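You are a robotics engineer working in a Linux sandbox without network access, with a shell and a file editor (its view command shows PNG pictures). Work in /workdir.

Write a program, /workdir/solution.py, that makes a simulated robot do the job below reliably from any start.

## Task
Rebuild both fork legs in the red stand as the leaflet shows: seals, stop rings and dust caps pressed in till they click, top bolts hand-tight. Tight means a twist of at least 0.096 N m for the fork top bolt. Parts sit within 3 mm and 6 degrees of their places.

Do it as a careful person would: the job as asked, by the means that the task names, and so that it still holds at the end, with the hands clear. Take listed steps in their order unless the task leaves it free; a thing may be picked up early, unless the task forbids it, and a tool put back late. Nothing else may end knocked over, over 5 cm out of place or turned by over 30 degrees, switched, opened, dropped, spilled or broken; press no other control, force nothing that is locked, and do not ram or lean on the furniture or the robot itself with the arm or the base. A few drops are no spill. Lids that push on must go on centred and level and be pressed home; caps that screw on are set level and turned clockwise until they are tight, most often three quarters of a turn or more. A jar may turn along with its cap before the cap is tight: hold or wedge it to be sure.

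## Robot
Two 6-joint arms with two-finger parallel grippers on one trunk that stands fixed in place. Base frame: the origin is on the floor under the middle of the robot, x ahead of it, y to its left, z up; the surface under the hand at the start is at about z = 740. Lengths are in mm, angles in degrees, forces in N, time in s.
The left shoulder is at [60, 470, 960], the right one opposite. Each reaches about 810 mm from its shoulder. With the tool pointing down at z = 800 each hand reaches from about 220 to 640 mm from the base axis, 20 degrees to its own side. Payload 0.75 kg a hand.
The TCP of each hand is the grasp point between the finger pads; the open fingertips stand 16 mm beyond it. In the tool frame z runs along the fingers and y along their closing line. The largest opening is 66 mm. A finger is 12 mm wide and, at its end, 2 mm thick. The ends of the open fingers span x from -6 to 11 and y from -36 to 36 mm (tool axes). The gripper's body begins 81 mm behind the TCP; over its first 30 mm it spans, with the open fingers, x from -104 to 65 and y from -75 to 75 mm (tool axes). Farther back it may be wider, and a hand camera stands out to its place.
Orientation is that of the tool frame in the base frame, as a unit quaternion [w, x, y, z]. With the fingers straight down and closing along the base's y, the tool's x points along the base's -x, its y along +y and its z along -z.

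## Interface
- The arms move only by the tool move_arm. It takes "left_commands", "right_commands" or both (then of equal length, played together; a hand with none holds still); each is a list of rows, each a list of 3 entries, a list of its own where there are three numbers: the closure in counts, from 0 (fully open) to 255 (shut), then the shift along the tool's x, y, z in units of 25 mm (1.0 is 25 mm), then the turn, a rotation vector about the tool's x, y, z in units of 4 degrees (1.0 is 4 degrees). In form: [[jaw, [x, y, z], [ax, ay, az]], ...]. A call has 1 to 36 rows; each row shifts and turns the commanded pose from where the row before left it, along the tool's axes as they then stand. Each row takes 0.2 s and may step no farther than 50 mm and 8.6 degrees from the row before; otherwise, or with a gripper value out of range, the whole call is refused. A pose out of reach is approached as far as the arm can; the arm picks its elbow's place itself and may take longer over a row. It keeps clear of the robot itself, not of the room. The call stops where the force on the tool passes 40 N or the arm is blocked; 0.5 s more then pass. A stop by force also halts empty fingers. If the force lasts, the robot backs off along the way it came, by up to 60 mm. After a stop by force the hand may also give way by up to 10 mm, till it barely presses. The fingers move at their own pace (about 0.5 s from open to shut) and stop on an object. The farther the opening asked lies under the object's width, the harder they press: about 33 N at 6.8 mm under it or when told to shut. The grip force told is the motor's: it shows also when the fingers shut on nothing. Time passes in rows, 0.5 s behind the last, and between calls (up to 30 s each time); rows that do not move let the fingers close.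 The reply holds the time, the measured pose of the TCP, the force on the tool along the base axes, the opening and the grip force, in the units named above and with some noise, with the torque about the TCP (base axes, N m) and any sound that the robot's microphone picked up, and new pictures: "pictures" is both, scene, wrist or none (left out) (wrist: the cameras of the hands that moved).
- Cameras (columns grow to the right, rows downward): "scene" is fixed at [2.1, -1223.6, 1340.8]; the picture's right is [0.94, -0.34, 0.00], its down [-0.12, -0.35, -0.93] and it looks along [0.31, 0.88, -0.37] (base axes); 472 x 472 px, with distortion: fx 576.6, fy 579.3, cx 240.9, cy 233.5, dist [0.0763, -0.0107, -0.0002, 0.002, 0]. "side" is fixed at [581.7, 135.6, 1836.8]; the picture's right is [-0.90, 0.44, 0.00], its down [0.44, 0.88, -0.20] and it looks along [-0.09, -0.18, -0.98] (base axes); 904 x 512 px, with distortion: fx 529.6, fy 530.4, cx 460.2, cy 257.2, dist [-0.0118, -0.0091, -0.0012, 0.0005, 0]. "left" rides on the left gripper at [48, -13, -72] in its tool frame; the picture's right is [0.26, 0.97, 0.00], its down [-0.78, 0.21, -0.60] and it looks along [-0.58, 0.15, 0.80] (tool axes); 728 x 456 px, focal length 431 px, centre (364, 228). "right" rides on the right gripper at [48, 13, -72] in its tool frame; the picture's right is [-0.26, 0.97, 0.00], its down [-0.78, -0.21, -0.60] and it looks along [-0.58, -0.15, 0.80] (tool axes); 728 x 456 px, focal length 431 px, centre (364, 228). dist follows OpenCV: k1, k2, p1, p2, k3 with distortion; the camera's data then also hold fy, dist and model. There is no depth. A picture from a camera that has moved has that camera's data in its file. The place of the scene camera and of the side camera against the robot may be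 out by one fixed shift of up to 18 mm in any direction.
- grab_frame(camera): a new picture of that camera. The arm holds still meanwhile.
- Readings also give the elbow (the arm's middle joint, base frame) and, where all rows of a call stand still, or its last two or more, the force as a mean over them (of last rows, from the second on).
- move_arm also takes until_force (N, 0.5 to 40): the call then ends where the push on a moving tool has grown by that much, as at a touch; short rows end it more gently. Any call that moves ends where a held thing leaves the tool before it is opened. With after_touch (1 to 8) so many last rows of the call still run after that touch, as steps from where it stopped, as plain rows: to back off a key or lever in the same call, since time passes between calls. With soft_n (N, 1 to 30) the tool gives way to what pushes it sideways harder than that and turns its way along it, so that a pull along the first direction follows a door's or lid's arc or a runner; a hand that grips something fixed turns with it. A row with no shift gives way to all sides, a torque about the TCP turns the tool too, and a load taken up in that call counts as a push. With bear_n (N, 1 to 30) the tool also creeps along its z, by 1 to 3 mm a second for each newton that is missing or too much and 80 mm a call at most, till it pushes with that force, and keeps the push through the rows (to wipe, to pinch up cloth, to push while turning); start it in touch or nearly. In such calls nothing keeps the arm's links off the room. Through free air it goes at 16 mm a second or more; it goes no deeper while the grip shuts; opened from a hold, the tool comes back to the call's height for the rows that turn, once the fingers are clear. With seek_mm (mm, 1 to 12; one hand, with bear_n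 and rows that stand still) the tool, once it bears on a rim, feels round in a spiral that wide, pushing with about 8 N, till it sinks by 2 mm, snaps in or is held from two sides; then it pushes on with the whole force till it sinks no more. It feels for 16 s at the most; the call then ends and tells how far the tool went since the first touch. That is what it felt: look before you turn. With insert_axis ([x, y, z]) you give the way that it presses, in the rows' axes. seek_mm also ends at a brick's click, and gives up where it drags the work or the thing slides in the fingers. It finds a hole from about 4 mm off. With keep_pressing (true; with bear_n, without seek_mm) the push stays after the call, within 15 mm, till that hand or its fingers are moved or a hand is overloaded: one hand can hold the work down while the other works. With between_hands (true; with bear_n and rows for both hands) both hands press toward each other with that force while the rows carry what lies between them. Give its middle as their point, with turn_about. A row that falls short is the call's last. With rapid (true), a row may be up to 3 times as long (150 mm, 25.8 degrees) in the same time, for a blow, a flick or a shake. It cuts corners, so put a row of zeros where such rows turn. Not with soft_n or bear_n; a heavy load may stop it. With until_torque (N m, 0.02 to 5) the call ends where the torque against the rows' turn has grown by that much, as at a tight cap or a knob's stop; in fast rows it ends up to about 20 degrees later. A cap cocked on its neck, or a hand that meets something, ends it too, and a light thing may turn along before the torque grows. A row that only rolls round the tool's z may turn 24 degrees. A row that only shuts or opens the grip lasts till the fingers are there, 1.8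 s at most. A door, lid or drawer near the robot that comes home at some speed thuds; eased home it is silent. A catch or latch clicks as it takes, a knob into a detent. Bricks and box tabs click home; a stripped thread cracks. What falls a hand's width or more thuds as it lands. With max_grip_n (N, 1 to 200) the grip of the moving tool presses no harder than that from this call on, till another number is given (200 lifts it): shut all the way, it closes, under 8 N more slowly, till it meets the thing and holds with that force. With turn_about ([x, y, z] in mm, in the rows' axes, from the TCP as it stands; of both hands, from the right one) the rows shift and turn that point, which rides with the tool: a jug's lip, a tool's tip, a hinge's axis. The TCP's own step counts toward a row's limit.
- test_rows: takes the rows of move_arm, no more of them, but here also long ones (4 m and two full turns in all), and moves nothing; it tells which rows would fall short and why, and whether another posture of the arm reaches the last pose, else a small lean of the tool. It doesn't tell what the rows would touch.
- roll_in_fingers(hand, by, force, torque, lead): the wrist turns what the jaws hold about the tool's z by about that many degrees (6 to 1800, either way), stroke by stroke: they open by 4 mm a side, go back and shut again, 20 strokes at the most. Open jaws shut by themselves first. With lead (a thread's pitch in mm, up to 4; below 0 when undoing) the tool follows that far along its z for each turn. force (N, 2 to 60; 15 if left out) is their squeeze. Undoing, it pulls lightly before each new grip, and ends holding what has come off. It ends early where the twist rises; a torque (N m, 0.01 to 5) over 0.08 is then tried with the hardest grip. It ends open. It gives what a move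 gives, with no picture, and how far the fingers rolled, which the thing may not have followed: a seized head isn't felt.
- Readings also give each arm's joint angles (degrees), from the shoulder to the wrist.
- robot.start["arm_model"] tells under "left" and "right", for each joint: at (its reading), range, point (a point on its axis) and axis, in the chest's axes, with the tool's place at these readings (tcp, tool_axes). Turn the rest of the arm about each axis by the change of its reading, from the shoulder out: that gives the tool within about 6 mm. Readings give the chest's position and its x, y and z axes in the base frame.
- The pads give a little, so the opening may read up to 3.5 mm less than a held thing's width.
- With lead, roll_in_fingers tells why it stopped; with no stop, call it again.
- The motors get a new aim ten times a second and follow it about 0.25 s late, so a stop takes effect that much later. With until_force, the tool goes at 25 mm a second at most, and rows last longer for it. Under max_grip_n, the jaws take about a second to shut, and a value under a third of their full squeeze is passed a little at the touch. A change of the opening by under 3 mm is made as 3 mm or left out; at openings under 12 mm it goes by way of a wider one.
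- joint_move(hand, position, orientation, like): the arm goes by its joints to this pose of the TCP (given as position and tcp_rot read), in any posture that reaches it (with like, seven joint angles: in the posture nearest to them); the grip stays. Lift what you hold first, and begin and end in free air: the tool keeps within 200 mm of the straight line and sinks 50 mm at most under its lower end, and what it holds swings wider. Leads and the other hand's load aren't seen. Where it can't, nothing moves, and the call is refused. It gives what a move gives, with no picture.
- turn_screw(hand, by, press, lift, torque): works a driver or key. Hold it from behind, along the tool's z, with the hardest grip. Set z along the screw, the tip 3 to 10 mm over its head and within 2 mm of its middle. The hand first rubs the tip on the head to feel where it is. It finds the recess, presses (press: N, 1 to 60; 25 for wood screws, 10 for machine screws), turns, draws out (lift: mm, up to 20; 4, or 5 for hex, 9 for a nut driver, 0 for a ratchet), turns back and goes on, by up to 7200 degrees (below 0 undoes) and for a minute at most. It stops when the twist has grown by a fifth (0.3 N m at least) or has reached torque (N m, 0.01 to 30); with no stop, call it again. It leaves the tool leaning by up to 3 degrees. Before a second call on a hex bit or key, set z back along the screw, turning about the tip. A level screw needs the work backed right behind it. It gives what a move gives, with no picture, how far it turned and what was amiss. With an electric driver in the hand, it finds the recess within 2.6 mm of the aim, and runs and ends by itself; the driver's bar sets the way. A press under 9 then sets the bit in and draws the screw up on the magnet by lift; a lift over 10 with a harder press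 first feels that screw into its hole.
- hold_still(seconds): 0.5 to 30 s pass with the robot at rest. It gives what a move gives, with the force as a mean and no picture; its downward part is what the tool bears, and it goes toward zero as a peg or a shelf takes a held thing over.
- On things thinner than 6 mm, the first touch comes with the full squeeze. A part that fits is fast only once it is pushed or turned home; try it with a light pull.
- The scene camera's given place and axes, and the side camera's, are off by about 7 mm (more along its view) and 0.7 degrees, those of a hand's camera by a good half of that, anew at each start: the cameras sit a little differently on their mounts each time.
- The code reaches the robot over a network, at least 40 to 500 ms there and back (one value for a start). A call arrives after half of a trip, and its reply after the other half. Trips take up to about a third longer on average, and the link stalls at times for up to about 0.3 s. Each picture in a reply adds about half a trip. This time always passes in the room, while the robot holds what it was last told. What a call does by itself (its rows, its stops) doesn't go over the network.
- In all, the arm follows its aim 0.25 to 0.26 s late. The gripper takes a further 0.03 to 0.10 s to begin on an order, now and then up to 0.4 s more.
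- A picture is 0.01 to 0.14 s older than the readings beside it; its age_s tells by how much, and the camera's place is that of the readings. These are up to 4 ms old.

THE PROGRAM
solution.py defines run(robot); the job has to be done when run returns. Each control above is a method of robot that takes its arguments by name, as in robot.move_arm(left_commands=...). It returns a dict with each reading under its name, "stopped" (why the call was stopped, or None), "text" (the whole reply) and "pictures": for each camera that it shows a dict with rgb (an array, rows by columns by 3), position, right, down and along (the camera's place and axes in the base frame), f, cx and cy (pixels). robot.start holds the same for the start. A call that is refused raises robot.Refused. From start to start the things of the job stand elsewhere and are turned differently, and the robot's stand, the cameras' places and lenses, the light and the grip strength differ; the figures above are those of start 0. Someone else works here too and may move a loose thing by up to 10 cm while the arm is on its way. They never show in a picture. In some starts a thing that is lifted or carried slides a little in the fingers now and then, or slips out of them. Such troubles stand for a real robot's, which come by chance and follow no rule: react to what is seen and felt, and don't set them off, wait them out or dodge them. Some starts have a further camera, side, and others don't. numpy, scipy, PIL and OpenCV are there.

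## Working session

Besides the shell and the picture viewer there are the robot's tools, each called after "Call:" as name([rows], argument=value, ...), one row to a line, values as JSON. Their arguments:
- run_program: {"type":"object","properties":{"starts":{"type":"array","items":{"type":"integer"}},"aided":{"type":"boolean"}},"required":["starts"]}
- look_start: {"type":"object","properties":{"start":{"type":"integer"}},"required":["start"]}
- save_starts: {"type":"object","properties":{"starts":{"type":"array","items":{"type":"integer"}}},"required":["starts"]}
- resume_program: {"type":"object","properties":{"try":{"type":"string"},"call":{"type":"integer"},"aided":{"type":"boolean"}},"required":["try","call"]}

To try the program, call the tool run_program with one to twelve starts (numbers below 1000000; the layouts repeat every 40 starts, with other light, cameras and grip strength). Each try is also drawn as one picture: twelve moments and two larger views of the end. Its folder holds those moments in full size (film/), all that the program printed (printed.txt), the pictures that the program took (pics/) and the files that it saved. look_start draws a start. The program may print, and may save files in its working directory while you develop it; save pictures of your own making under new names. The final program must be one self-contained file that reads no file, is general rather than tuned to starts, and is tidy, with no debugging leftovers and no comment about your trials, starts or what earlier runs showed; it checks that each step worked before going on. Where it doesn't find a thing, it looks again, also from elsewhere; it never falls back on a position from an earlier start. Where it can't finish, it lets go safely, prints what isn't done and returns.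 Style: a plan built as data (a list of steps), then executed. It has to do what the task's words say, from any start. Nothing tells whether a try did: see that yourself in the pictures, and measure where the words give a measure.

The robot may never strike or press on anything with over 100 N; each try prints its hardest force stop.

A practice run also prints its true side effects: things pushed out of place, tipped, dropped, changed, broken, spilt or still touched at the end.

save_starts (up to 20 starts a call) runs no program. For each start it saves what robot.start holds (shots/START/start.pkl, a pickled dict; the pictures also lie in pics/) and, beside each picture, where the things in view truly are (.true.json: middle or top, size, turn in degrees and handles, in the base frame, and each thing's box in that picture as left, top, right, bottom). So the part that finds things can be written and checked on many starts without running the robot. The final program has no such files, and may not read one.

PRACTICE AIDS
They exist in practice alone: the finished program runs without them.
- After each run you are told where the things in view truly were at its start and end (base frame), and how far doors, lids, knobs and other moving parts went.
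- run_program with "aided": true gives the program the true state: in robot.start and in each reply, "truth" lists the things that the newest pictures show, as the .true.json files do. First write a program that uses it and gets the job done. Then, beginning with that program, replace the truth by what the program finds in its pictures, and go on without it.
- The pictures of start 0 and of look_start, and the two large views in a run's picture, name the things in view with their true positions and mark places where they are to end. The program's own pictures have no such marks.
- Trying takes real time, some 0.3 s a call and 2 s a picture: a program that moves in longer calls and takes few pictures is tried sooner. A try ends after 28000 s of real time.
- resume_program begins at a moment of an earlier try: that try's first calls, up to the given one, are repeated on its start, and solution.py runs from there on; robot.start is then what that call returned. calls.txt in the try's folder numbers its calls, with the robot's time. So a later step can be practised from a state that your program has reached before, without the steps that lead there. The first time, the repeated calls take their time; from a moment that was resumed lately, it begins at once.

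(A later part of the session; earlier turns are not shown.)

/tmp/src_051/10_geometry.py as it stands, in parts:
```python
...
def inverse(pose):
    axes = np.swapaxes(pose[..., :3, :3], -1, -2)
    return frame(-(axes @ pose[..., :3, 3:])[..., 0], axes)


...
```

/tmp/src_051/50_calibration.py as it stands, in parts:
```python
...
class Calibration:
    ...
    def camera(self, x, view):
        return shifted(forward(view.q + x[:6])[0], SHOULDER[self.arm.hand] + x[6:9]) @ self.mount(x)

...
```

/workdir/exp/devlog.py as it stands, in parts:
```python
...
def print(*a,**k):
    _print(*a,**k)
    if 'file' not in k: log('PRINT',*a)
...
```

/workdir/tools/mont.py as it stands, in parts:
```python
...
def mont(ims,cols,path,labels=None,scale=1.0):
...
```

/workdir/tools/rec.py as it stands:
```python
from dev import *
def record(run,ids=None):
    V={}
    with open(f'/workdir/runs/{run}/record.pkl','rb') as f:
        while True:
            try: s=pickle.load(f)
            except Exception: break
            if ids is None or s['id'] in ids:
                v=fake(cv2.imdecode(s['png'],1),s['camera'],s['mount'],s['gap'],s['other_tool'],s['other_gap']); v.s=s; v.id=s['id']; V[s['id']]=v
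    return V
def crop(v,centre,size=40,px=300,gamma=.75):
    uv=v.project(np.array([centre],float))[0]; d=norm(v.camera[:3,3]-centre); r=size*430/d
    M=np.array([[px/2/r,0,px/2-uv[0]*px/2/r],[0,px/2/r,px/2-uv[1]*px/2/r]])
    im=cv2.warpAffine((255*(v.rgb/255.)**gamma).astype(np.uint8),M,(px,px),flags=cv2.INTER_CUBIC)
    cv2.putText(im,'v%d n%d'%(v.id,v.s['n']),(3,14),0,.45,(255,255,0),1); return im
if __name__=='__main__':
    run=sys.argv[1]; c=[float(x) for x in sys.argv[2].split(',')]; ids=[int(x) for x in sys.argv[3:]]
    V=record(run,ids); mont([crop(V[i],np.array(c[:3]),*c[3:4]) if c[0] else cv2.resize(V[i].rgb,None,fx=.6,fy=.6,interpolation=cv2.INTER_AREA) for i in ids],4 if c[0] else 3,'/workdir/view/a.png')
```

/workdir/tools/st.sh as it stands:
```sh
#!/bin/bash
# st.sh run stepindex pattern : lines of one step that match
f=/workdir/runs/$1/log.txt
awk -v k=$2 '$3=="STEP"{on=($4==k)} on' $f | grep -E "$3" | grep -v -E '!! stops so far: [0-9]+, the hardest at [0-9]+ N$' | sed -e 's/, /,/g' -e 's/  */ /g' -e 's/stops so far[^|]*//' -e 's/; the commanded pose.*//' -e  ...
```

```bash
cd /workdir; awk '$3=="STEP"{on=($4==14)} on' runs/051_start43/log.txt | grep -v ' fit ' | cut -c1-220 | sed -n 1,40p
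```

```text
1154   3138  STEP 14 right damper
1154   3138  > take right damper@[394.0, -180.0, 761.0]^[0.0, -57.3, 0.0]
1154   3138     plan_pick right damper@[394.0, -180.0, 761.0]^[0.0, -57.3, 0.0] -> cost 0.0 gap 37 tilt 62 roll 180 
1155   3147     travel right -> None | q [20, 16, 119, 39, 42, -103] gap 36.0/0.0 F [2, 1, 0] miss [-0.1, 0.0, -0.3, 0.7, 0.2, -0.7]
1156   3148     refit (v468) damper -> (damper@[394.6, -179.9, 760.5]^[-0.3, -57.3, 0.3] 0.73) TRUE [394.0, -180.0, 761.0] tilt 90 yaw 180.0
1157   3151     glide right -> None miss [0.1, 0.5, 0.5] | q [23, 23, 119, 43, 36, -105] gap 36.0/0.0 F [-5, -2, -2]
1158   3152     refit (v469) damper -> (damper@[394.8, -179.8, 760.9]^[-0.4, -57.3, 0.2] 0.72) TRUE [394.0, -180.0, 761.0] tilt 90 yaw 180.0
1159   3155     glide right -> None miss [0.5, 1.0, -0.2] | q [26, 28, 118, 48, 32, -109] gap 36.0/0.0 F [-2, -1, -2]
1161   3158     settle right -> True 2 calls, miss [0.7, -0.3, 0.0] above -0.0
1162   3160     set_gap right 0.00 -> None gap 19.4 force 32.1
1163   3163     glide right -> None miss [0.4, 0.6, -0.6] | q [26, 22, 117, 41, 37, -100] gap 19.4/31.9 F [6, 4, -4] held [394.5, -179.3, 805.5]^[-0.2, -57.3, 0.1]
1164   3164     find_in_hand right -> True held [393.4, -180.6, 807.5]^[0.2, -57.3, -1.7] tip [393.2, -130.6, 808.9] TRUE [393.0, -180.0, 806.0] tilt 90 yaw 179.0 bases [-0.0, 0.0, 0.0] [0.0, 0.0, -0.0]
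1164   3164  < take -> True 
1164   3164  > lead_in right
1164   3164    > bring_over right
1166   3175       travel right -> None | q [59, 13, 71, -51, 50, -125] gap 19.4/32.3 F [6, 8, 4] held [467.0, -60.5, 1139.8]^[0.0, 0.0, 57.3] miss [-0.1, 0.3, 0.2, -0.4, -0.1, 0.6]
1167   3180       travel left -> None | q [-42, 19, 89, -92, 27, -35] gap 66.0/0.1 F [3, -4, 2] miss [-0.2, 0.7, -0.2, -0.0, -0.0, 0.3]
1167   3180    < bring_over -> (right left) 
1167   3180    > gauge (right left)
1168   3181       find_in_hand right -> True held [468.6, -60.0, 1139.6]^[-1.5, -0.8, 57.3] tip [469.8, -59.3, 1089.6] TRUE [469.0, -60.0, 1139.0] tilt 2 yaw 6.0 bases [1.0, -0.5, 0.0] [0.3, 0.5, -0.0]
1168   3181    < gauge -> True held [468.6, -60.0, 1139.5]^[-1.5, -0.8, 57.3] tip [469.9, -59.3, 1089.5] TRUE [469.0, -60.0, 1139.0] tilt 2 yaw 6.0 bases [1.1, -0.4, -0.0] [0.2, 0.6, 0.0]
1169   3185     glide right -> None miss [-2.4, 1.5, -1.3] | q [59, 12, 73, -51, 50, -124] gap 19.4/32.5 F [-2, 0, -4] held [462.4, -58.6, 1121.7]^[0.2, 0.2, 57.3]
1169   3185    > gauge (right left)
1170   3186       find_in_hand right -> True held [486.8, -50.1, 1132.1]^[-27.9, -9.2, 49.2] tip [511.1, -42.1, 1089.2] TRUE [463.0, -59.0, 1122.0] tilt 0 yaw 6.0 bases [1.0, -0.5, 0.0] [0.3, 0.5, -0.0]
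1170   3186    < gauge -> True held [486.8, -50.3, 1132.5]^[-28.4, -9.1, 48.9] tip [511.6, -42.3, 1089.8] TRUE [463.0, -59.0, 1122.0] tilt 0 yaw 6.0 bases [0.8, -0.5, 0.0] [0.3, 0.7, 0.0]
1170   3186    > centre (right left) [0.0, 0.0, 0.0]
1176   3197       settle right -> False 6 calls, miss [0.2, 1.9, -0.1] above 7.3
1176   3197      > gauge (right left)
1177   3198         find_in_hand right -> True held [457.2, -69.2, 1123.0]^[-12.5, -7.9, 55.4] tip [468.1, -62.4, 1074.7] TRUE [431.0, -78.0, 1122.0] tilt 22 yaw 7.0 bases [1.0, -0.5, 0.0] [0.3, 0.5, -0.0]
1177   3198      < gauge -> True held [457.3, -69.2, 1123.1]^[-12.3, -7.9, 55.4] tip [468.0, -62.4, 1074.7] TRUE [431.0, -78.0, 1122.0] tilt 22 yaw 7.0 bases [1.2, -0.4, 0.2] [0.2, 0.4, -0.1]
1183   3209       settle right -> False 6 calls, miss [0.7, 0.4, -1.3] above 1.3
1183   3209      > gauge (right left)
1184   3210         find_in_hand right -> True held [456.9, -64.6, 1116.7]^[-3.0, -5.9, 56.9] tip [459.5, -59.5, 1067.0] TRUE [434.0, -74.0, 1119.0] tilt 29 yaw 7.0 bases [1.0, -0.5, 0.0] [0.3, 0.5, -0.0]
1184   3210      < gauge -> True held [456.8, -64.6, 1116.7]^[-3.0, -5.9, 56.9] tip [459.5, -59.4, 1067.0] TRUE [434.0, -74.0, 1119.0] tilt 29 yaw 7.0 bases [1.0, -0.4, -0.1] [0.0, 0.8, 0.2]
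1190   3221       settle right -> False 6 calls, miss [0.3, -0.1, -0.0] above 12.3
1190   3221      > gauge (right left)
1191   3222         find_in_hand right -> True held [457.7, -66.1, 1129.6]^[-1.7, -4.7, 57.1] tip [459.2, -62.0, 1079.8] TRUE [437.0, -76.0, 1131.0] tilt 28 yaw 7.0 bases [1.0, -0.5, 0.0] [0.3, 0.5, -0.0]
1191   3222      < gauge -> True held [457.7, -66.1, 1129.7]^[-1.8, -4.8, 57.1] tip [459.2, -62.0, 1079.9] TRUE [437.0, -76.0, 1131.0] tilt 28 yaw 7.0 bases [0.9, -0.5, 0.0] [0.3, 0.6, 0.1]
1197   3234       settle right -> False 6 calls, miss [-1.2, -1.9, -0.0] above 6.7
1197   3234      > gauge (right left)
```

```bash
cd /workdir; for a in "40 8" "44 8" "44 17" "50 8" "59 8" "59 17"; do set -- $a; echo "== $a"; awk -v k=$2 '$3=="STEP"{on=($4==k)} on' runs/051_start$1/log.txt | grep -E 'measure_bolt|swing|PRINT|set_gap.* 0.00|!!' | sed -e 's/.*measure_bolt.*-> \[[^,]*, [^,]*, \([0-9.]*\)\].* yaw \([-0-9]*\) \(TRUE.*\)\?/z\1 y\2/' -e 's/.*swing [a-z]* -> \([TF]\)[a-z]* heading \([-0-9]*\) gap \([0-9.]*\).*/\1h\2g\3;/' -e 's/.*set_gap.*gap \([0-9.]*\) force.*/G\1/' -e 's/.*PRINT.*: /P:/' -e 's/.*!! \(.\{0,40\}\).*/!\1/' | grep -v '^!stopped in row.*\(the to\|the tw\)' | tr '\n' ' ' | cut -c1-2300; echo; done
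```

```text
== 40 8
G21.0 Fh-98g21.0; z1071.3 y19 z1071.1 y19 Fh-101g20.6; z1071.0 y-88 P:the fingers have missed the bolt's head z1070.9 y32 z1070.9 y32 Fh-102g21.0; z1070.6 y-102 Fh-102g20.6; z1070.4 y-95 Fh-102g18.5; z1070.1 y-72 Fh-102g21.0; z1069.9 y-102 Fh-102g21.0; z1069.5 y-94 Fh-102g21.0; z1069.4 y-102 Fh-102g20.6; z1068.0 y-94 Fh-101g18.5; z1068.0 y-72 Fh-102g21.0; z1067.9 y-101 Fh-102g20.6; z1068.2 y-94 Fh-102g21.0; z1068.0 y-101 Fh-102g20.6; z1067.7 y-94 Fh-102g21.0; z1067.5 y-101 Th-85g18.5; z1066.6 y-52 Th-25g18.5; 

== 44 8
G21.0 Fh-16g21.0; z1071.4 y44 z1071.1 y44 Fh-24g18.2; z1070.9 y7 Fh-24g21.0; z1070.6 y-23 Fh-23g20.0; z1070.3 y-7 Fh-24g21.0; z1070.1 y-22 Fh-23g18.2; z1069.8 y6 Fh-24g21.0; z1069.6 y-23 Fh-23g20.5; z1069.3 y-13 Fh-23g21.0; z1069.1 y-23 Fh-23g20.8; z1068.1 y-14 Fh-24g21.0; z1068.0 y-23 Fh-23g20.8; z1068.3 y-14 Fh-24g21.0; z1068.1 y-23 Fh-23g20.8; z1067.9 y-14 Fh-24g21.0; z1067.0 y-23 Fh-24g18.5; z1066.8 y4 Th-2g18.5; z1066.6 y30 Fh-23g18.5; z1067.2 y4 Th33g18.2; 

== 44 17
P:the bolt is not where it was G20.8 Fh-76g20.8; z1071.3 y-6 z1070.9 y-5 Fh-78g21.0; z1070.9 y-76 Fh-78g21.0; z1070.9 y-76 Fh-78g21.0; z1070.8 y-75 Fh-78g20.8; z1070.8 y-69 Fh-78g21.0; z1070.8 y-82 Fh-78g21.0; z1070.3 y-75 Fh-78g21.0; z1070.1 y-76 Fh-77g21.0; z1070.0 y-76 Fh-78g21.0; z1070.1 y-77 Fh-78g21.0; z1068.6 y-55 Fh-78g18.2; z1068.5 y-45 Fh-78g21.0; z1067.7 y-52 Fh-79g18.5; z1068.7 y-47 Fh-79g21.0; z1068.6 y-56 Fh-78g18.2; z1068.7 y-48 Fh-79g21.0; z1068.5 y-83 Fh-78g18.2; z1068.4 y-44 Fh-78g21.0; z1068.3 y-77 Fh-78g21.0; z1068.4 y-78 Fh-78g21.0; z1068.6 y-77 Fh-78g21.0; z1068.7 y-76 Fh-78g21.0; z1068.1 y-76 Fh-78g21.0; z1068.0 y-74 Fh-78g21.0; z1067.9 y-71 Fh-78g20.5; z1067.9 y-68 Fh-78g21.0; z1067.9 y-80 Fh-78g21.0; z1068.0 y-76 Fh-78g21.0; z1068.0 y-74 Fh-78g21.0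; z1067.6 y-76 Fh-77g18.2; z1067.2 y-48 P:the fingers have missed the bolt's head P:the bolt is not seen on the tube P:the bolt is not seen on the tube P:the bolt is not seen on the tube P:the bolt is not seen on the tube P:the bolt is not seen on the tube P:the bolt is not seen on the tube P:the bolt is not seen on the tube P:left leg, top bolt hand-tight 

== 50 8
G21.1 !stopped in row 10 (right hand): the held P:the bolt is no longer in the right hand G19.0 Fh41g18.5; z1071.3 y17 z1071.4 y17 Fh3g21.1; z1071.3 y3 Fh3g21.1; z1071.2 y2 P:the fingers have missed the bolt's head z1070.7 y3 z1070.6 y2 Fh3g21.1; z1070.9 y5 Fh3g21.1; z1070.8 y6 Fh3g21.1; z1070.7 y6 Fh3g21.1; z1070.5 y6 Fh3g21.1; z1070.4 y7 Fh3g20.8; z1070.2 y9 Fh3g20.8; z1070.0 y12 Fh3g21.1; z1069.9 y1 Fh3g21.1; z1069.8 y2 Fh3g21.1; z1069.6 y2 Fh3g21.1; z1069.4 y5 Fh3g21.1; z1068.8 y6 Fh3g21.1; z1067.9 y6 Fh3g21.1; z1067.9 y7 Fh3g21.1; z1068.8 y8 Fh3g20.8; z1067.9 y11 Fh3g21.1; z1067.9 y-0 Fh3g21.1; z1067.8 y2 Fh3g21.1; z1067.7 y1 Fh3g21.1; z1067.8 y6 Fh3g21.1; z1068.0 y2 Fh3g21.1; z1067.9 y8 Fh3g21.1; z1067.7 y8 Fh3g20.8; z1067.5 y9 Fh3g18.5; z1067.7 y33 Fh3g18.5; z1067.7 y33 Fh3g18.5; z1067.7 y31 Fh3g18.5; z1067.7 y30 Fh3g18.5; z1067.7 y30 Th26g21.1; z1068.3 y29 Fh3g18.5; z1067.9 y30 Th28g21.1; z1068.4 y31 Fh3g18.5; z1068.4 y31 Fh3g18.5; z1067.4 y31 Fh3g18.5; z1067.4 y31 Th29g21.1; z1067.4 y29 Fh3g18.7; z1067.4 y29 Fh3g18.5; z1067.4 y30 Th28g21.1; 

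== 59 8
G21.1 Fh-88g21.1; z1071.2 y33 z1071.2 y33 Fh-101g21.1; z1071.0 y-101 Fh-101g20.9; z1070.8 y-93 Fh-101g21.1; z1070.6 y-101 Fh-101g20.9; z1069.6 y-93 Fh-102g21.1; z1070.0 y-102 Fh-101g20.9; z1069.7 y-94 Fh-101g21.1; z1069.6 y-102 P:the fingers have missed the bolt's head z1069.4 y19 z1069.6 y19 Fh-101g20.9; z1068.7 y-93 Fh-101g21.1; z1068.1 y-101 Fh-102g20.9; z1068.1 y-94 Fh-102g18.5; z1068.3 y-73 Fh-102g21.1; z1068.2 y-103 P:the fingers have missed the bolt's head P:the bolt is not seen on the tube P:the bolt is not seen on the tube P:the left hand's views of the tray do not agree P:the bolt is not seen on the tube P:the bolt is not seen on the tube P:the bolt is not seen on the tube P:the bolt is not seen on the tube 

== 59 17
G21.1 Fh57g21.1; z1071.6 y-3 z1071.4 y-3 Fh15g21.1; z1071.2 y16 Fh15g21.1; z1071.1 y16 Fh15g21.1; z1070.9 y15 Fh15g21.1; z1070.8 y15 Fh15g21.1; z1070.6 y15 Fh15g21.1; z1069.8 y15 Fh15g21.1; z1069.6 y15 Fh15g21.1; z1070.1 y15 Fh15g21.1; z1069.9 y16 Fh15g21.1; z1069.8 y17 Fh15g21.1; z1069.6 y17 Fh15g21.1; z1069.5 y17 Fh15g21.1; z1069.3 y17 Fh15g21.1; z1068.4 y17 Fh15g21.1; z1068.2 y17 Fh15g21.1; z1068.1 y17 Fh15g21.1; z1068.0 y18 Fh15g21.1; z1067.8 y18 Fh15g21.1; z1068.2 y19 Fh15g21.1; z1068.1 y20 Fh15g20.9; z1068.0 y21 Fh15g20.9; z1067.8 y21 Fh15g20.9; z1067.0 y22 Fh15g20.9; z1067.4 y24 Fh15g21.1; z1066.6 y12 Th65g21.1; z1066.7 y67 Th29g18.5; P:left leg, top bolt hand-tight 
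```

```bash
cd /workdir; awk '$3=="STEP"{on=($4==17)} on' runs/051_start44/log.txt | grep -B14 -A22 'missed the bolt' | cut -c1-210; awk '$3=="STEP"{on=($4==8)} on' runs/051_start40/log.txt | grep -B7 'missed the bolt' | cut -c1-210;  awk '$3=="STEP"{on=($4==8)} on' runs/051_start59/log.txt | grep -B4 'missed the bolt' | cut -c1-210; awk '$3=="STEP"{on=($4==8)} on' runs/051_start50/log.txt | grep -B4 'missed the bolt' | cut -c1-210
```

```text
1498   4166     fit (v491) bolt moved [-0.0, -0.0, -0.2] turn 6.7 share 0.71 148
1498   4166   measure_bolt left -> [465.0, 60.0, 1067.6]^[0.0, 0.0, 57.3] yaw -76 TRUE [464.0, 61.0, 1068.0] tilt 0 yaw -162.0
1499   4168   glide left -> None miss [0.1, -0.2, 0.8] | q [-58, 38, 47, 46, 51, -61] gap 33.0/0.0 F [-9, 13, -7]
1502   4173   settle left -> False 3 calls, miss [-0.2, -0.6, -1.8] above 1.8
1503   4175   set_gap left 0 -> None gap 21.0 force 33.4
1504   4181   swing left -> False heading -77 gap 18.2 tq [-0.15, -0.16, 0.33] helper gap 25.5
1505   4182   set_gap left 33 -> None gap 33.2 force 0.0
1507   4186     fit (v492) tube top moved [0.4, 0.0, 0.2] turn 0.0 share 0.61 57
1507   4186     fit (v492) bolt moved [-0.4, -0.0, -0.4] turn 3.1 share 0.70 153
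1507   4186     fit (v492) bolt moved [-0.6, 0.0, -0.4] turn 0.5 share 0.85 183
1507   4186   measure_bolt left -> [465.0, 60.0, 1067.2]^[0.0, 0.0, 57.3] yaw -48 TRUE [464.0, 61.0, 1068.0] tilt 0 yaw 162.0
1508   4190   glide left -> None miss [1.0, 1.6, 0.7] | q [-48, 29, 62, 1, 27, -6] gap 33.2/0.0 F [-2, 3, -3]
1511   4195   settle left -> False 3 calls, miss [0.7, -0.6, 4.8] above -4.8
1512   4196   set_gap left 0 -> None gap 24.5 force 33.7
1512   4196  PRINT left leg, top bolt hand-tight: the fingers have missed the bolt's head
1512   4196  > recover 
1513   4197     set_gap left 34.50 -> None gap 34.5 force 0.0
1515   4201     set_gap right 35.50 -> None gap 35.5 force 0.1
1516   4204   plan_strokes left -> ([457.5, 55.7, 1006.9]^[49.4, 28.5, -6.0] [-8.7, 0.0, 18.1]^[50.1, 0.0, -27.8] -18.00 -78.00) 
1517   4210   travel left -> None | q [2, -27, 96, -2, 75, 2] gap 34.5/0.1 F [-5, 0, -6] miss [2.2, -1.7, 0.8, -2.3, -0.2, 1.6]
1517   4210  > hold_tube right [457.5, 55.7, 1006.9]^[49.4, 28.5, -6.0]
1518   4212     travel right -> None | q [52, 19, 112, -143, 40, -27] gap 46.5/0.1 F [-1, -1, -1] miss [-0.0, 0.1, 0.0, -0.0, 0.1, -0.0]
1519   4213       fit (v493) capped leg moved [-0.8, 0.1, -0.3] turn 0.0 share 0.64 175
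1520   4216     glide right -> None miss [0.3, -0.4, -1.0] | q [49, 26, 101, -143, 35, -29] gap 46.5/0.0 F [1, 2, -1]
1520   4216     settle right -> True 0 calls, miss [-0.3, 0.5, 1.0] above -1.0
1521   4218     set_gap right 0 -> None gap 25.5 force 32.9
1523   4228   travel left -> None | q [-58, 42, 38, 43, 56, -55] gap 34.5/0.0 F [14, -24, 8] miss [-0.2, 1.6, -1.1, 0.1, 0.4, -0.4]
1524   4229     fit (v494) tube top moved [0.9, -0.2, -0.4] turn 0.0 share 0.51 40
1524   4229     fit (v494) bolt moved [-0.1, -0.1, -1.4] turn 13.1 share 0.28 64
1524   4229     fit (v494) bolt moved [-0.2, -0.4, -1.4] turn 10.4 share 0.24 55
1524   4229  PRINT left leg, top bolt hand-tight: the bolt is not seen on the tube
1524   4229  > recover 
1525   4230     set_gap left 44.50 -> None gap 44.5 force 0.1
1527   4234     set_gap right 35.50 -> None gap 35.5 force 0.0
1528   4237    > trace left
1528   4237      > inspect left bolt@[465.0, 60.0, 1072.0]^[0.0, 0.0, 57.3]
1529   4245         travel left -> None | q [-54, 23, 70, 31, 32, -132] gap 65.5/0.0 F [7, -9, 3] miss [-0.1, 0.1, -0.3, 0.4, 0.1, -0.7]
 502   1433     fit (v197) tube top moved [-0.2, 0.1, -0.1] turn 0.0 share 0.78 91
 502   1433     fit (v197) bolt moved [0.2, 0.1, -0.2] turn 13.6 share 0.78 180
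 502   1433     fit (v197) bolt moved [0.3, 0.2, -0.2] turn 3.9 share 0.64 146
 502   1433   measure_bolt left -> [465.0, 60.0, 1071.0]^[0.0, 0.0, 57.3] yaw -88 TRUE [465.0, 60.0, 1071.0] tilt 0 yaw -58.0
 503   1437   glide left -> None miss [-0.8, 1.6, 0.9] | q [-52, 12, 85, 36, 36, -43] gap 33.2/0.1 F [2, -1, 0]
 506   1442   settle left -> False 3 calls, miss [-0.7, 0.2, 1.9] above -1.9
 507   1444   set_gap left 0 -> None gap 24.5 force 27.0
 507   1444  PRINT left leg, top bolt hand-tight: the fingers have missed the bolt's head
 813   2183   measure_bolt left -> [465.0, 60.0, 1069.6]^[0.0, 0.0, 57.3] yaw -102 TRUE [466.0, 61.0, 1070.0] tilt 0 yaw 168.0
 814   2185   glide left -> None miss [1.3, -1.5, -2.2] | q [-59, 21, 72, 54, 73, -83] gap 33.1/0.1 F [4, -7, 1]
 817   2190   settle left -> False 3 calls, miss [-0.6, 0.9, 2.3] above -2.3
 818   2191   set_gap left 0 -> None gap 24.5 force 30.2
 818   2191  PRINT left leg, top bolt hand-tight: the fingers have missed the bolt's head
--
 872   2326   measure_bolt left -> [465.0, 60.0, 1068.2]^[0.0, 0.0, 57.3] yaw -103 TRUE [465.0, 61.0, 1068.0] tilt 0 yaw 47.0
 873   2328   glide left -> None miss [1.1, -1.3, 0.1] | q [-59, 21, 72, 55, 73, -84] gap 33.1/0.1 F [3, -5, -1]
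 876   2333   settle left -> False 3 calls, miss [0.1, -0.4, 1.3] above -1.3
 877   2334   set_gap left 0 -> None gap 24.2 force 30.0
 877   2334  PRINT left leg, top bolt hand-tight: the fingers have missed the bolt's head
 646   2103   measure_bolt right -> [465.0, -60.0, 1071.2]^[0.0, 0.0, 57.3] yaw 2 TRUE far
 647   2106   glide right -> None miss [-0.3, 1.0, 2.8] | q [23, 33, 55, 48, 50, -62] gap 33.0/0.1 F [2, 1, 0]
 650   2111   settle right -> False 3 calls, miss [-1.1, 0.1, 2.1] above -2.1
 651   2113   set_gap right 0 -> None gap 24.4 force 31.0
 651   2113  PRINT right leg, top bolt hand-tight: the fingers have missed the bolt's head
```

```bash
cd /workdir; cat tools/nudges.py; OMP_NUM_THREADS=1 timeout 100 python3 tools/nudges.py 051_start44 1505 1512; OMP_NUM_THREADS=1 timeout 100 python3 tools/nudges.py 051_start40 500 507;  OMP_NUM_THREADS=1 timeout 100 python3 tools/nudges.py 051_start59 812 818
```

```text
import pickle,sys,glob,numpy as np
np.set_printoptions(precision=2,suppress=True,linewidth=220)
def load(run):
    f=open('/workdir/runs/%s/nudges.pkl'%run,'rb'); out=[]
    while True:
        try: out.append(pickle.load(f))
        except Exception: return out
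if __name__=='__main__':
    run,a,b=sys.argv[1],int(sys.argv[2]),int(sys.argv[3])
    for d in load(run):
        if a<=d['n']<=b:
            print(d['n'],d['hand'][0],'T' if d['touching'] else ' ','rows',d['rows'],'q',d['q0'].round().astype(int),'want',d['goal']-d['q0'],'got',d['q1']-d['q0'],'\n      sag',d['sag'],'slack',d['slack'],'head',d['heading'].astype(int),'F',d['force'].round())
1505 l   rows 10 q [-38  38  48 -46  51  50] want [ -19.88    0.93   -1.31   92.12    0.8  -109.99] got [ -19.99    0.85   -1.38   91.92    1.1  -109.96] 
      sag [ 0.04 -1.02  0.9   0.21 -0.61 -0.28] slack [0.14 1.26 0.21 0.13 0.1  0.17] head [ 1  1 -1 -1  1  1] F [-3.  6. -4.]
1507 l   rows 7 q [-58  38  46  46  52 -60] want [ 10.01  -8.86  15.65 -45.32 -24.22  54.45] got [ 10.12  -9.08  16.02 -44.98 -24.62  54.11] 
      sag [ 0.09 -0.98  0.93  0.31 -0.75 -0.3 ] slack [0.14 1.26 0.21 0.13 0.1  0.17] head [-1  1 -1  1  1 -1] F [-2.  3. -3.]
1508 l   rows 1 q [-48  29  62   1  27  -6] want [-0.16  0.11  0.    0.   -0.1   0.  ] got [-0.08  0.01  0.02  0.46 -0.11 -0.55] 
      sag [ 0.04 -0.87  0.75  0.14 -0.55 -0.13] slack [0.14 1.26 0.21 0.13 0.1  0.17] head [ 1 -1  1 -1 -1  1] F [ 1.  0. -3.]
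1509 l   rows 1 q [-48  29  62   1  27  -7] want [-0.14  0.09  0.    0.    0.    0.02] got [-0.11 -0.02  0.14 -0.18 -0.28  0.24] 
      sag [ 0.02 -0.82  0.75  0.14 -0.55 -0.13] slack [0.15 1.29 0.21 0.13 0.1  0.17] head [-1  1  1 -1 -1  1] F [-1.  1. -0.]
1510 l   rows 1 q [-48  29  63   1  27  -7] want [ 0.    0.    0.17  0.   -0.13  0.  ] got [ 0.    0.06  0.71 -0.09 -0.26 -0.01] 
      sag [ 0.   -0.75  0.75  0.14 -0.55 -0.13] slack [0.15 1.29 0.21 0.13 0.1  0.17] head [-1  1  1 -1 -1  1] F [ 4. -4.  1.]
500 l   rows 18 q [-29  31  56 -52  79  79] want [ -32.87    0.88   -1.3   106.36    0.83 -154.23] got [ -32.95    0.82   -1.74  106.12    1.16 -153.92] 
      sag [ 0.04 -0.97  0.23  0.02 -0.26  0.01] slack [0.21 1.17 0.24 0.2  0.22 0.16] head [ 1  1 -1 -1  1  1] F [-8. 14. -7.]
502 l   rows 9 q [-62  31  54  54  80 -75] want [  9.55 -19.45  30.99 -17.92 -43.55  32.67] got [  9.54 -19.85  31.52 -17.47 -43.76  32.06] 
      sag [ 0.08 -0.94  0.45  0.14 -0.43 -0.14] slack [0.21 1.17 0.24 0.2  0.22 0.16] head [-1  1 -1  1  1 -1] F [ 2. -1.  0.]
503 l   rows 1 q [-52  12  85  36  36 -43] want [ 0.    0.29 -0.18  0.   -0.2   0.02] got [-0.01  0.5  -0.02 -0.51 -0.21  0.76] 
      sag [ 0.09 -0.74  0.19 -0.09 -0.32  0.16] slack [0.21 1.17 0.24 0.2  0.22 0.16] head [ 1 -1  1 -1 -1  1] F [ 3. -5.  0.]
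504 l   rows 1 q [-52  12  85  36  36 -42] want [ 0.1  -0.2  -0.24  0.    0.   -0.02] got [ 0.08 -0.34 -0.    0.57  0.23 -0.71] 
      sag [ 0.09 -0.8   0.14 -0.09 -0.32  0.16] slack [0.21 1.13 0.27 0.2  0.22 0.16] head [ 1  1 -1 -1 -1  1] F [-2.  4. -5.]
505 l   rows 1 q [-52  12  85  36  36 -43] want [ 0.    0.06  0.   -0.12 -0.48  0.  ] got [ 0.01  0.32 -0.08 -0.05 -0.47  0.22] 
      sag [ 0.1  -0.76  0.   -0.09 -0.32  0.16] slack [0.21 1.1  0.27 0.2  0.22 0.16] head [ 1 -1 -1 -1 -1  1] F [-1.  0. -1.]
813 l   rows 2 q [-59  21  73  54  73 -83] want [ 0.03  0.08 -0.28  0.55 -0.11 -0.71] got [ 0.12  0.7  -0.99  0.23  0.1  -0.14] 
      sag [ 0.3  -0.68 -0.18 -0.26 -0.24  0.39] slack [0.2  1.15 0.42 0.07 0.23 0.07] head [-1  1 -1  1  1 -1] F [ 4. -7.  1.]
814 l   rows 1 q [-59  21  72  54  73 -83] want [ 0.   -0.31  0.   -0.22  0.32  0.  ] got [-0.02 -0.25  0.07 -0.33  0.37 -0.17] 
      sag [ 0.3  -0.99  0.17 -0.1  -0.32  0.11] slack [0.2  1.15 0.42 0.07 0.28 0.07] head [-1  1 -1  1 -1 -1] F [-1.  4. -3.]
815 l   rows 1 q [-59  21  72  54  73 -84] want [ 0.    0.   -0.17  0.1   0.08  0.02] got [-0.   -0.01 -0.5   0.12  0.39  0.22] 
      sag [ 0.3  -1.    0.17 -0.06 -0.33  0.11] slack [0.2  1.16 0.42 0.07 0.27 0.07] head [-1 -1 -1 -1  1 -1] F [-5.  8. -5.]
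816 l   rows 1 q [-59  21  71  54  74 -83] want [ 0.    0.18  0.   -0.12  0.    0.  ] got [ 0.01  0.47 -0.03 -0.09 -0.1   0.08] 
      sag [ 0.3  -1.    0.33 -0.07 -0.49  0.05] slack [0.2  1.16 0.42 0.07 0.27 0.06] head [-1 -1 -1  1  1  1] F [ 2. -4.  0.]
```

```bash
cd /workdir; awk '$1>=1167 && $1<=1170' runs/051_start43/log.txt | grep -E 'fit|find_in' | cut -c1-200; cd tools; python3 - <<'EOF'
from rec import *
V=record('051_start43',[471,472,473,474]); ims=[cv2.resize(V[i].rgb,None,fx=.8,fy=.8,interpolation=cv2.INTER_AREA) for i in (473,474)]
mont(ims,2,'/workdir/view/a.png')
EOF
```

```text
1168   3181         fit (v471) tube top moved [-1.0, 0.5, -0.0] turn 0.0 share 0.89 85
1168   3181         fit (v472) tube top moved [-0.3, -0.5, 0.0] turn 0.0 share 0.66 117
1168   3181         fit (v471 v472) damper moved [1.2, 0.9, -0.3] turn 1.7 share 0.64 199
1168   3181         fit (v471 v472) damper moved [3.7, 1.9, 5.1] turn 3.0 share 0.38 80
1168   3181         fit (v471 v472) damper moved [4.0, 0.7, 1.1] turn 0.8 share 0.38 60
1168   3181       find_in_hand right -> True held [468.6, -60.0, 1139.6]^[-1.5, -0.8, 57.3] tip [469.8, -59.3, 1089.6] TRUE [469.0, -60.0, 1139.0] tilt 2 yaw 6.0 bases [1.0, -0.5, 0.0] [0.3, 0.5, -0.0
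1170   3186         fit (v473 v474) damper moved [0.2, 0.3, -0.3] turn 0.3 share 0.56 185
1170   3186         fit (v473 v474) damper moved [4.0, 2.3, 4.4] turn 3.2 share 0.48 86
1170   3186         fit (v473 v474) damper moved [1.7, 0.2, 1.1] turn 1.9 share 0.40 91
1170   3186       find_in_hand right -> True held [486.8, -50.1, 1132.1]^[-27.9, -9.2, 49.2] tip [511.1, -42.1, 1089.2] TRUE [463.0, -59.0, 1122.0] tilt 0 yaw 6.0 bases [1.0, -0.5, 0.0] [0.3, 0.5, -0.
```

View /workdir/view/a.png

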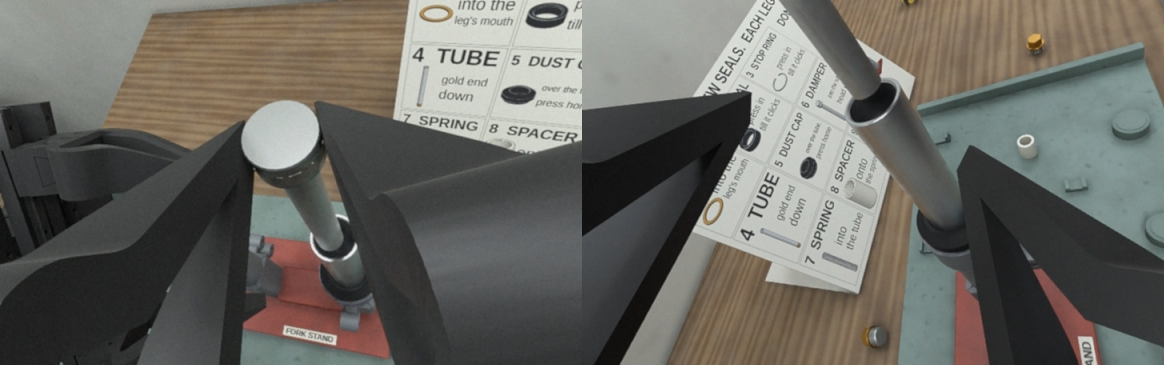

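```bash
cd /workdir; OMP_NUM_THREADS=1 timeout 100 python3 tools/nudges.py 051_start50 1172 1186 | cut -c1-230; OMP_NUM_THREADS=1 timeout 100 python3 tools/nudges.py 051_start69 989 1003 | cut -c1-230; for k in 40 43 44 50 59 69; do for s in 3 12; do awk -v k=$s '$3=="STEP"{on=($4==k)} on' runs/051_start$k/log.txt | grep -E 'plan_pick|set_gap.* 0.00' -A1 | grep -E 'plan_pick|glide' | sed -e 's/.*-> cost/cost/' -e 's/.*miss/miss/' -e 's/gap 25.*held//' | tr '\n' ' '; echo; done; done
```

```text
1172 l   rows 1 q [-21  64  45   0  37  74] want [0.   0.   0.19 0.   0.44 0.  ] got [-0.   -0.    0.08 -0.32  0.68  0.28] 
      sag [-0.13 -0.58  0.19  0.89 -0.18 -0.47] slack [0.18 1.23 0.42 0.13 0.2  0.1 ] head [-1  1  1  1  1  1] F [-2.  0. -1.]
1174 l   rows 7 q [-22  64  45   0  37  74] want [-0.   -4.25 -0.39  0.21  4.64 -0.28] got [ 0.08 -1.08 -0.49  0.39  4.58 -1.41] 
      sag [-0.13 -0.58  0.24  0.89 -0.3  -0.47] slack [0.18 1.23 0.42 0.13 0.2  0.1 ] head [-1  1  1  1  1  1] F [ 18.  -8. -15.]
1176 l   rows 93 q [-21  63  44   1  42  73] want [-25.99 -25.4   -2.    43.56 -10.13  64.83] got [ 0.02 -0.22  0.29  0.01 -0.22  0.1 ] 
      sag [-0.05 -0.75 -0.01  0.32 -0.2  -0.05] slack [0.18 1.23 0.4  0.13 0.2  0.06] head [-1 -1 -1  1  1 -1] F [17. -6. -0.]
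1177 l   rows 178 q [-21  62  45   1  42  73] want [-26.02 -25.19  -2.29  43.55  -9.92  64.73] got [ 0.05 -1.1   0.21  0.51  1.89 -0.24] 
      sag [-0.05 -0.75 -0.01  0.32 -0.2  -0.05] slack [0.18 1.23 0.4  0.13 0.2  0.06] head [-1 -1 -1  1  1 -1] F [12. -4. -0.]
1178 l   rows 239 q [-21  61  45   1  43  73] want [-26.07 -24.09  -2.5   43.04 -11.81  64.97] got [ 0.07 -1.07  0.11  0.44  2.3  -0.4 ] 
      sag [-0.05 -0.75 -0.01  0.32 -0.2  -0.05] slack [0.18 1.23 0.4  0.13 0.2  0.06] head [-1 -1 -1  1  1 -1] F [10. -3.  0.]
1179 l   rows 351 q [-21  60  45   2  46  73] want [-26.14 -23.02  -2.61  42.6  -14.11  65.37] got [ 0.18 -0.9   0.38  0.28  1.6  -0.48] 
      sag [-0.05 -0.75 -0.01  0.32 -0.2  -0.05] slack [0.18 1.23 0.4  0.13 0.2  0.06] head [-1 -1 -1  1  1 -1] F [ 6. -2. -1.]
1180 l   rows 376 q [-21  59  45   2  47  72] want [-26.31 -22.12  -2.99  42.32 -15.71  65.85] got [ 0.02 -1.07 -0.22  0.54  2.47 -0.09] 
      sag [-0.05 -0.75 -0.01  0.32 -0.2  -0.05] slack [0.18 1.23 0.4  0.13 0.2  0.06] head [-1 -1 -1  1  1 -1] F [18. -6. -0.]
1181 l   rows 399 q [-21  58  45   3  50  72] want [-26.34 -21.05  -2.78  41.78 -18.18  65.94] got [-0.   -0.09 -0.18  0.39  0.24  0.09] 
      sag [-0.05 -0.75 -0.01  0.32 -0.2  -0.05] slack [0.18 1.23 0.4  0.13 0.2  0.06] head [-1 -1 -1  1  1 -1] F [17. -7.  0.]
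1182 l   rows 398 q [-21  58  45   3  50  72] want [-26.33 -20.96  -2.6   41.39 -18.42  65.85] got [-0.03 -0.39 -0.82  0.13  2.17  0.35] 
      sag [-0.05 -0.75 -0.01  0.32 -0.2  -0.05] slack [0.18 1.23 0.4  0.13 0.2  0.06] head [-1 -1 -1  1  1 -1] F [17. -6.  0.]
1183 l   rows 398 q [-21  58  44   3  52  72] want [-26.31 -20.58  -1.78  41.26 -20.59  65.49] got [-0.11 -0.5  -0.68  0.06  4.32  0.23] 
      sag [-0.05 -0.75 -0.01  0.32 -0.2  -0.05] slack [0.18 1.23 0.4  0.13 0.2  0.06] head [-1 -1 -1  1  1 -1] F [16. -7.  1.]
1184 l   rows 124 q [-21  57  43   3  57  73] want [-26.2  -20.08  -1.1   41.2  -24.91  65.26] got [-0.13 -0.15 -0.91  0.44  5.41 -0.07] 
      sag [-0.02 -0.54 -0.12  0.13 -0.17 -0.02] slack [0.18 1.23 0.4  0.13 0.2  0.06] head [-1 -1 -1  1  1 -1] F [16. -6. -1.]
1185 l   rows 244 q [-21  57  42   4  62  73] want [-26.07 -19.93  -0.19  40.76 -30.32  65.33] got [-0.11 -0.05 -0.19  0.1   0.22 -0.02] 
      sag [-0.02 -0.54 -0.12  0.13 -0.17 -0.02] slack [0.18 1.23 0.4  0.13 0.2  0.06] head [-1 -1 -1  1  1 -1] F [17. -7.  0.]
1186 l   rows 304 q [-21  57  42   4  62  73] want [-25.96 -19.88   0.    40.66 -30.55  65.35] got [-0.11 -1.05 -2.9  -0.05  6.79 -0.32] 
      sag [-0.02 -0.54 -0.12  0.13 -0.17 -0.02] slack [0.18 1.23 0.4  0.13 0.2  0.06] head [-1 -1 -1  1  1 -1] F [-29.  13.  -5.]
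989 l   rows 7 q [-24  62  46  -7  46  73] want [ 0.   -3.99 -0.92  0.58  4.87 -0.87] got [ 0.07 -2.67 -1.06  0.68  5.14 -0.42] 
      sag [ 0.01 -0.23 -0.29  0.38 -0.25 -0.01] slack [0.13 1.21 0.28 0.14 0.18 0.06] head [-1  1 -1  1 -1 -1] F [-13.   6.  -6.]
991 l   rows 126 q [-24  59  45  -7  51  73] want [-24.04 -16.27 -19.25  22.13  -4.79  92.57] got [ 0.08 -0.77  0.11  0.14  1.32  0.22] 
      sag [ 0.01 -0.6  -0.21  0.13 -0.24 -0.09] slack [0.13 1.21 0.28 0.14 0.18 0.06] head [-1 -1 -1  1  1 -1] F [11. -6.  2.]
992 l   rows 252 q [-24  59  45  -7  52  73] want [-24.11 -15.51 -19.36  21.99  -6.11  92.35] got [-24.44 -13.76 -22.03  22.82  -4.67  92.14] 
      sag [ 0.01 -0.6  -0.21  0.13 -0.24 -0.09] slack [0.13 1.21 0.28 0.14 0.18 0.06] head [-1 -1 -1  1  1 -1] F [ 13. -16.   6.]
1000 r   rows 45 q [ -1 -25  95   1  75  -1] want [  43.56   56.3    12.42 -167.48  -24.17  -52.37] got [  43.61   57.11   12.22 -167.75  -24.37  -52.25] 
      sag [ 0.2  -0.34 -0.23 -0.18 -0.07  0.15] slack [0.14 1.02 0.38 0.1  0.1  0.17] head [-1 -1 -1 -1  1  1] F [0. 1. 0.]
1003 l   rows 4 q [-49  45  23  16  47 165] want [ 0.2  -4.64 11.02  1.14 -6.04 -2.6 ] got [ 0.11 -1.01  4.12  0.37 -2.03 -0.8 ] 
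      sag [ 0.17 -1.3   0.49 -0.28 -0.94  0.01] slack [0.13 1.21 0.28 0.14 0.18 0.06] head [-1  1 -1  1 -1  1] F [-23.  27. -16.]
cost 0.1 gap 42 tilt 62 roll 180  miss [-2.6, 1.7, -11.2] | q [-17, 47, 70, -30, 60, 90]  [560.5, 228.1, 802.2]^[-0.1, 57.3, 0.5] 
cost 0.1 gap 42 tilt 62 roll 180  miss [-3.4, -0.9, -11.8] | q [17, 43, 77, 34, 52, -96]  [559.7, -227.3, 801.9]^[0.0, -57.3, 0.3] 
cost 0.0 gap 42 tilt 62 roll 180  miss [-3.7, 2.8, -14.8] | q [-17, 46, 73, -32, 57, 89]  [559.8, 228.6, 798.4]^[0.1, 57.3, 0.6] 
cost 0.1 gap 42 tilt 62 roll 180  miss [-5.3, -1.5, -16.5] | q [19, 43, 80, 30, 48, -95]  [558.9, -227.0, 797.1]^[0.3, -57.3, 0.6] 
cost 0.3 gap 42 tilt 62 roll 180  miss [-2.6, -1.3, -11.0] | q [5, 48, 68, 33, 60, -103]  [561.0, -228.5, 802.0]^[0.3, -57.3, 0.5] 
cost 4.1 gap 42 tilt 62 roll 180  miss [-4.0, 3.2, -16.7] | q [-26, 56, 54, -26, 49, 75]  [558.9, 230.0, 797.0]^[-0.2, 57.3, 0.9] 
cost 10.7 gap 35 tilt 74 roll 180  
cost 16.6 gap 35 tilt 78 roll 180  miss [-7.1, 4.2, -37.0] | q [-21, 63, 44, 1, 42, 73]  [557.6, 231.3, 775.3]^[-1.2, 57.3, 0.8] 
cost 0.0 gap 42 tilt 62 roll 180  miss [-3.5, 1.0, -11.9] | q [-11, 45, 74, -31, 61, 91]  [560.0, 228.1, 801.9]^[-0.2, 57.3, 0.3] 
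cost 0.1 gap 42 tilt 62 roll 180  miss [-1.6, -2.0, -7.5] | q [22, 43, 76, 34, 45, -90]  [561.8, -228.5, 805.9]^[-0.0, -57.3, 0.6] 
cost 1.8 gap 42 tilt 66 roll 180  miss [-3.1, -1.8, -13.5] | q [5, 53, 57, 30, 56, -100]  [560.4, -227.3, 798.9]^[-0.0, -57.3, 0.4] 
cost 13.2 gap 42 tilt 74 roll 180  miss [-2.8, 2.3, -14.9] | q [-24, 59, 45, -7, 51, 73]  [559.8, 229.3, 798.0]^[0.3, 57.3, 0.9] 
```

```bash
cd /workdir; W=200 tools/st.sh 051_start50 3 'PRINT|!!|plan_pick|set_gap|glide|travel' | head -24; ls runs/051_start50/film; cd tools; python3 - <<'EOF'
from rec import *
V=record('051_start50',[359,360]); ims=[cv2.resize(V[i].rgb,None,fx=.8,fy=.8,interpolation=cv2.INTER_AREA) for i in (359,360)]
mont(ims,2,'/workdir/view/a.png')
print(V[360].s['held'][1].round(2), (V[360].camera@inverse(V[360].s['mount'])).round(2))
EOF
```

```text
272  plan_pick right tube@[564,-225.5,768]^[0,-57.3,0] -> cost 10.7 gap 35 tilt 74 roll 180
273  travel right gap 34.8/0 F [0,0,-1] miss [-0,0.1,0.2,0.9,-0.1,-0.2]
275  glide right miss [-0.4,0.5,-1.4] gap 34.8/0.1 F [-4,0,-1]
277  glide right miss [-0.3,0.1,-0.9] gap 34.8/0.1 F [-6,-2,0]
282  set_gap right 0.00 gap 25.5 force 30.7
283  !! stopped in row 10 (right hand): the force on the tool passed its limit at 40 N (the readings are from after the stop)
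283  PRINT right leg,tube in,gold end down: the right arm was stopped in row 10 (right hand): the force on the tool passed its limit at 40 N (the readings are from after the stop)
284  !! stopped in row 8 (right hand): the force on the tool passed its limit at 40 N (the readings are from after the stop)
284  glide right -> stopped in row 8 (right miss [-4.7,-1.6,-29.2] gap 25.5/31.1 F [0,0,0] held [549.9,-230.3,775.1]^[-0.5,-57.3,1.3]
287  travel right gap 25.5/30.7 F [7,3,-2] held [464.1,-60.2,1115.9]^[-0.9,1] miss [0.2,-0.3,0.7,-0.4,-0.7,-1]
289  travel left gap 66/0.1 F [3,-3,0] miss [-0.3,0.7,-0.1,0.6,-0.1,-0.3]
291  glide right miss [-0.5,0,-1.3] gap 25.5/30.7 F [3,1,-3] held [464.5,-60,1096.6]^[-0.2,0.4]
295  glide right miss [-0.6,0.2,0.2] gap 25.5/31.2 F [0,2,-3] held [464.5,-59.8,1071.3]^[-0.4,0.1]
297  glide right miss [-0.6,-0.2,-0.2] gap 25.5/30.6 F [0,3,-1] held [464.4,-60.2,1053.3]^[-0.3,0.1]
298  glide right miss [0.3,0.5,0.9] gap 25.5/30.9 F [3,2,-2] held [465.3,-59.5,1016.9]^[-0.3,-0.1]
299  glide right miss [0.9,0.8,15.4] gap 25.5/31.3 F [-3,-2,3] held [465.9,-59.2,994.2]^[-1.2,-1.3]
300  set_gap right 37 gap 36.4 force 0.1
303  travel right gap 65.5/0 F [3,1,0] miss [0.1,-0.3,-0.3,-0.7,0.7,0.8]
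00_0s.png
01_72s.png
02_140s.png
03_311s.png
04_541s.png
05_836s.png
06_1164s.png
07_1439s.png
08_1787s.png
09_2451s.png
10_3031s.png
11_3650s.png
[[  0.11   0.19   0.98 -45.75]
 [  0.87  -0.5    0.    -0.  ]
 [  0.49   0.85  -0.21  19.92]
 [  0.     0.     0.     1.  ]] [[  0.08   0.89   0.45 552.49]
 [  0.98   0.01  -0.19 280.17]
 [ -0.17   0.46  -0.87 785.12]
 [  0.     0.     0.     1.  ]]
```

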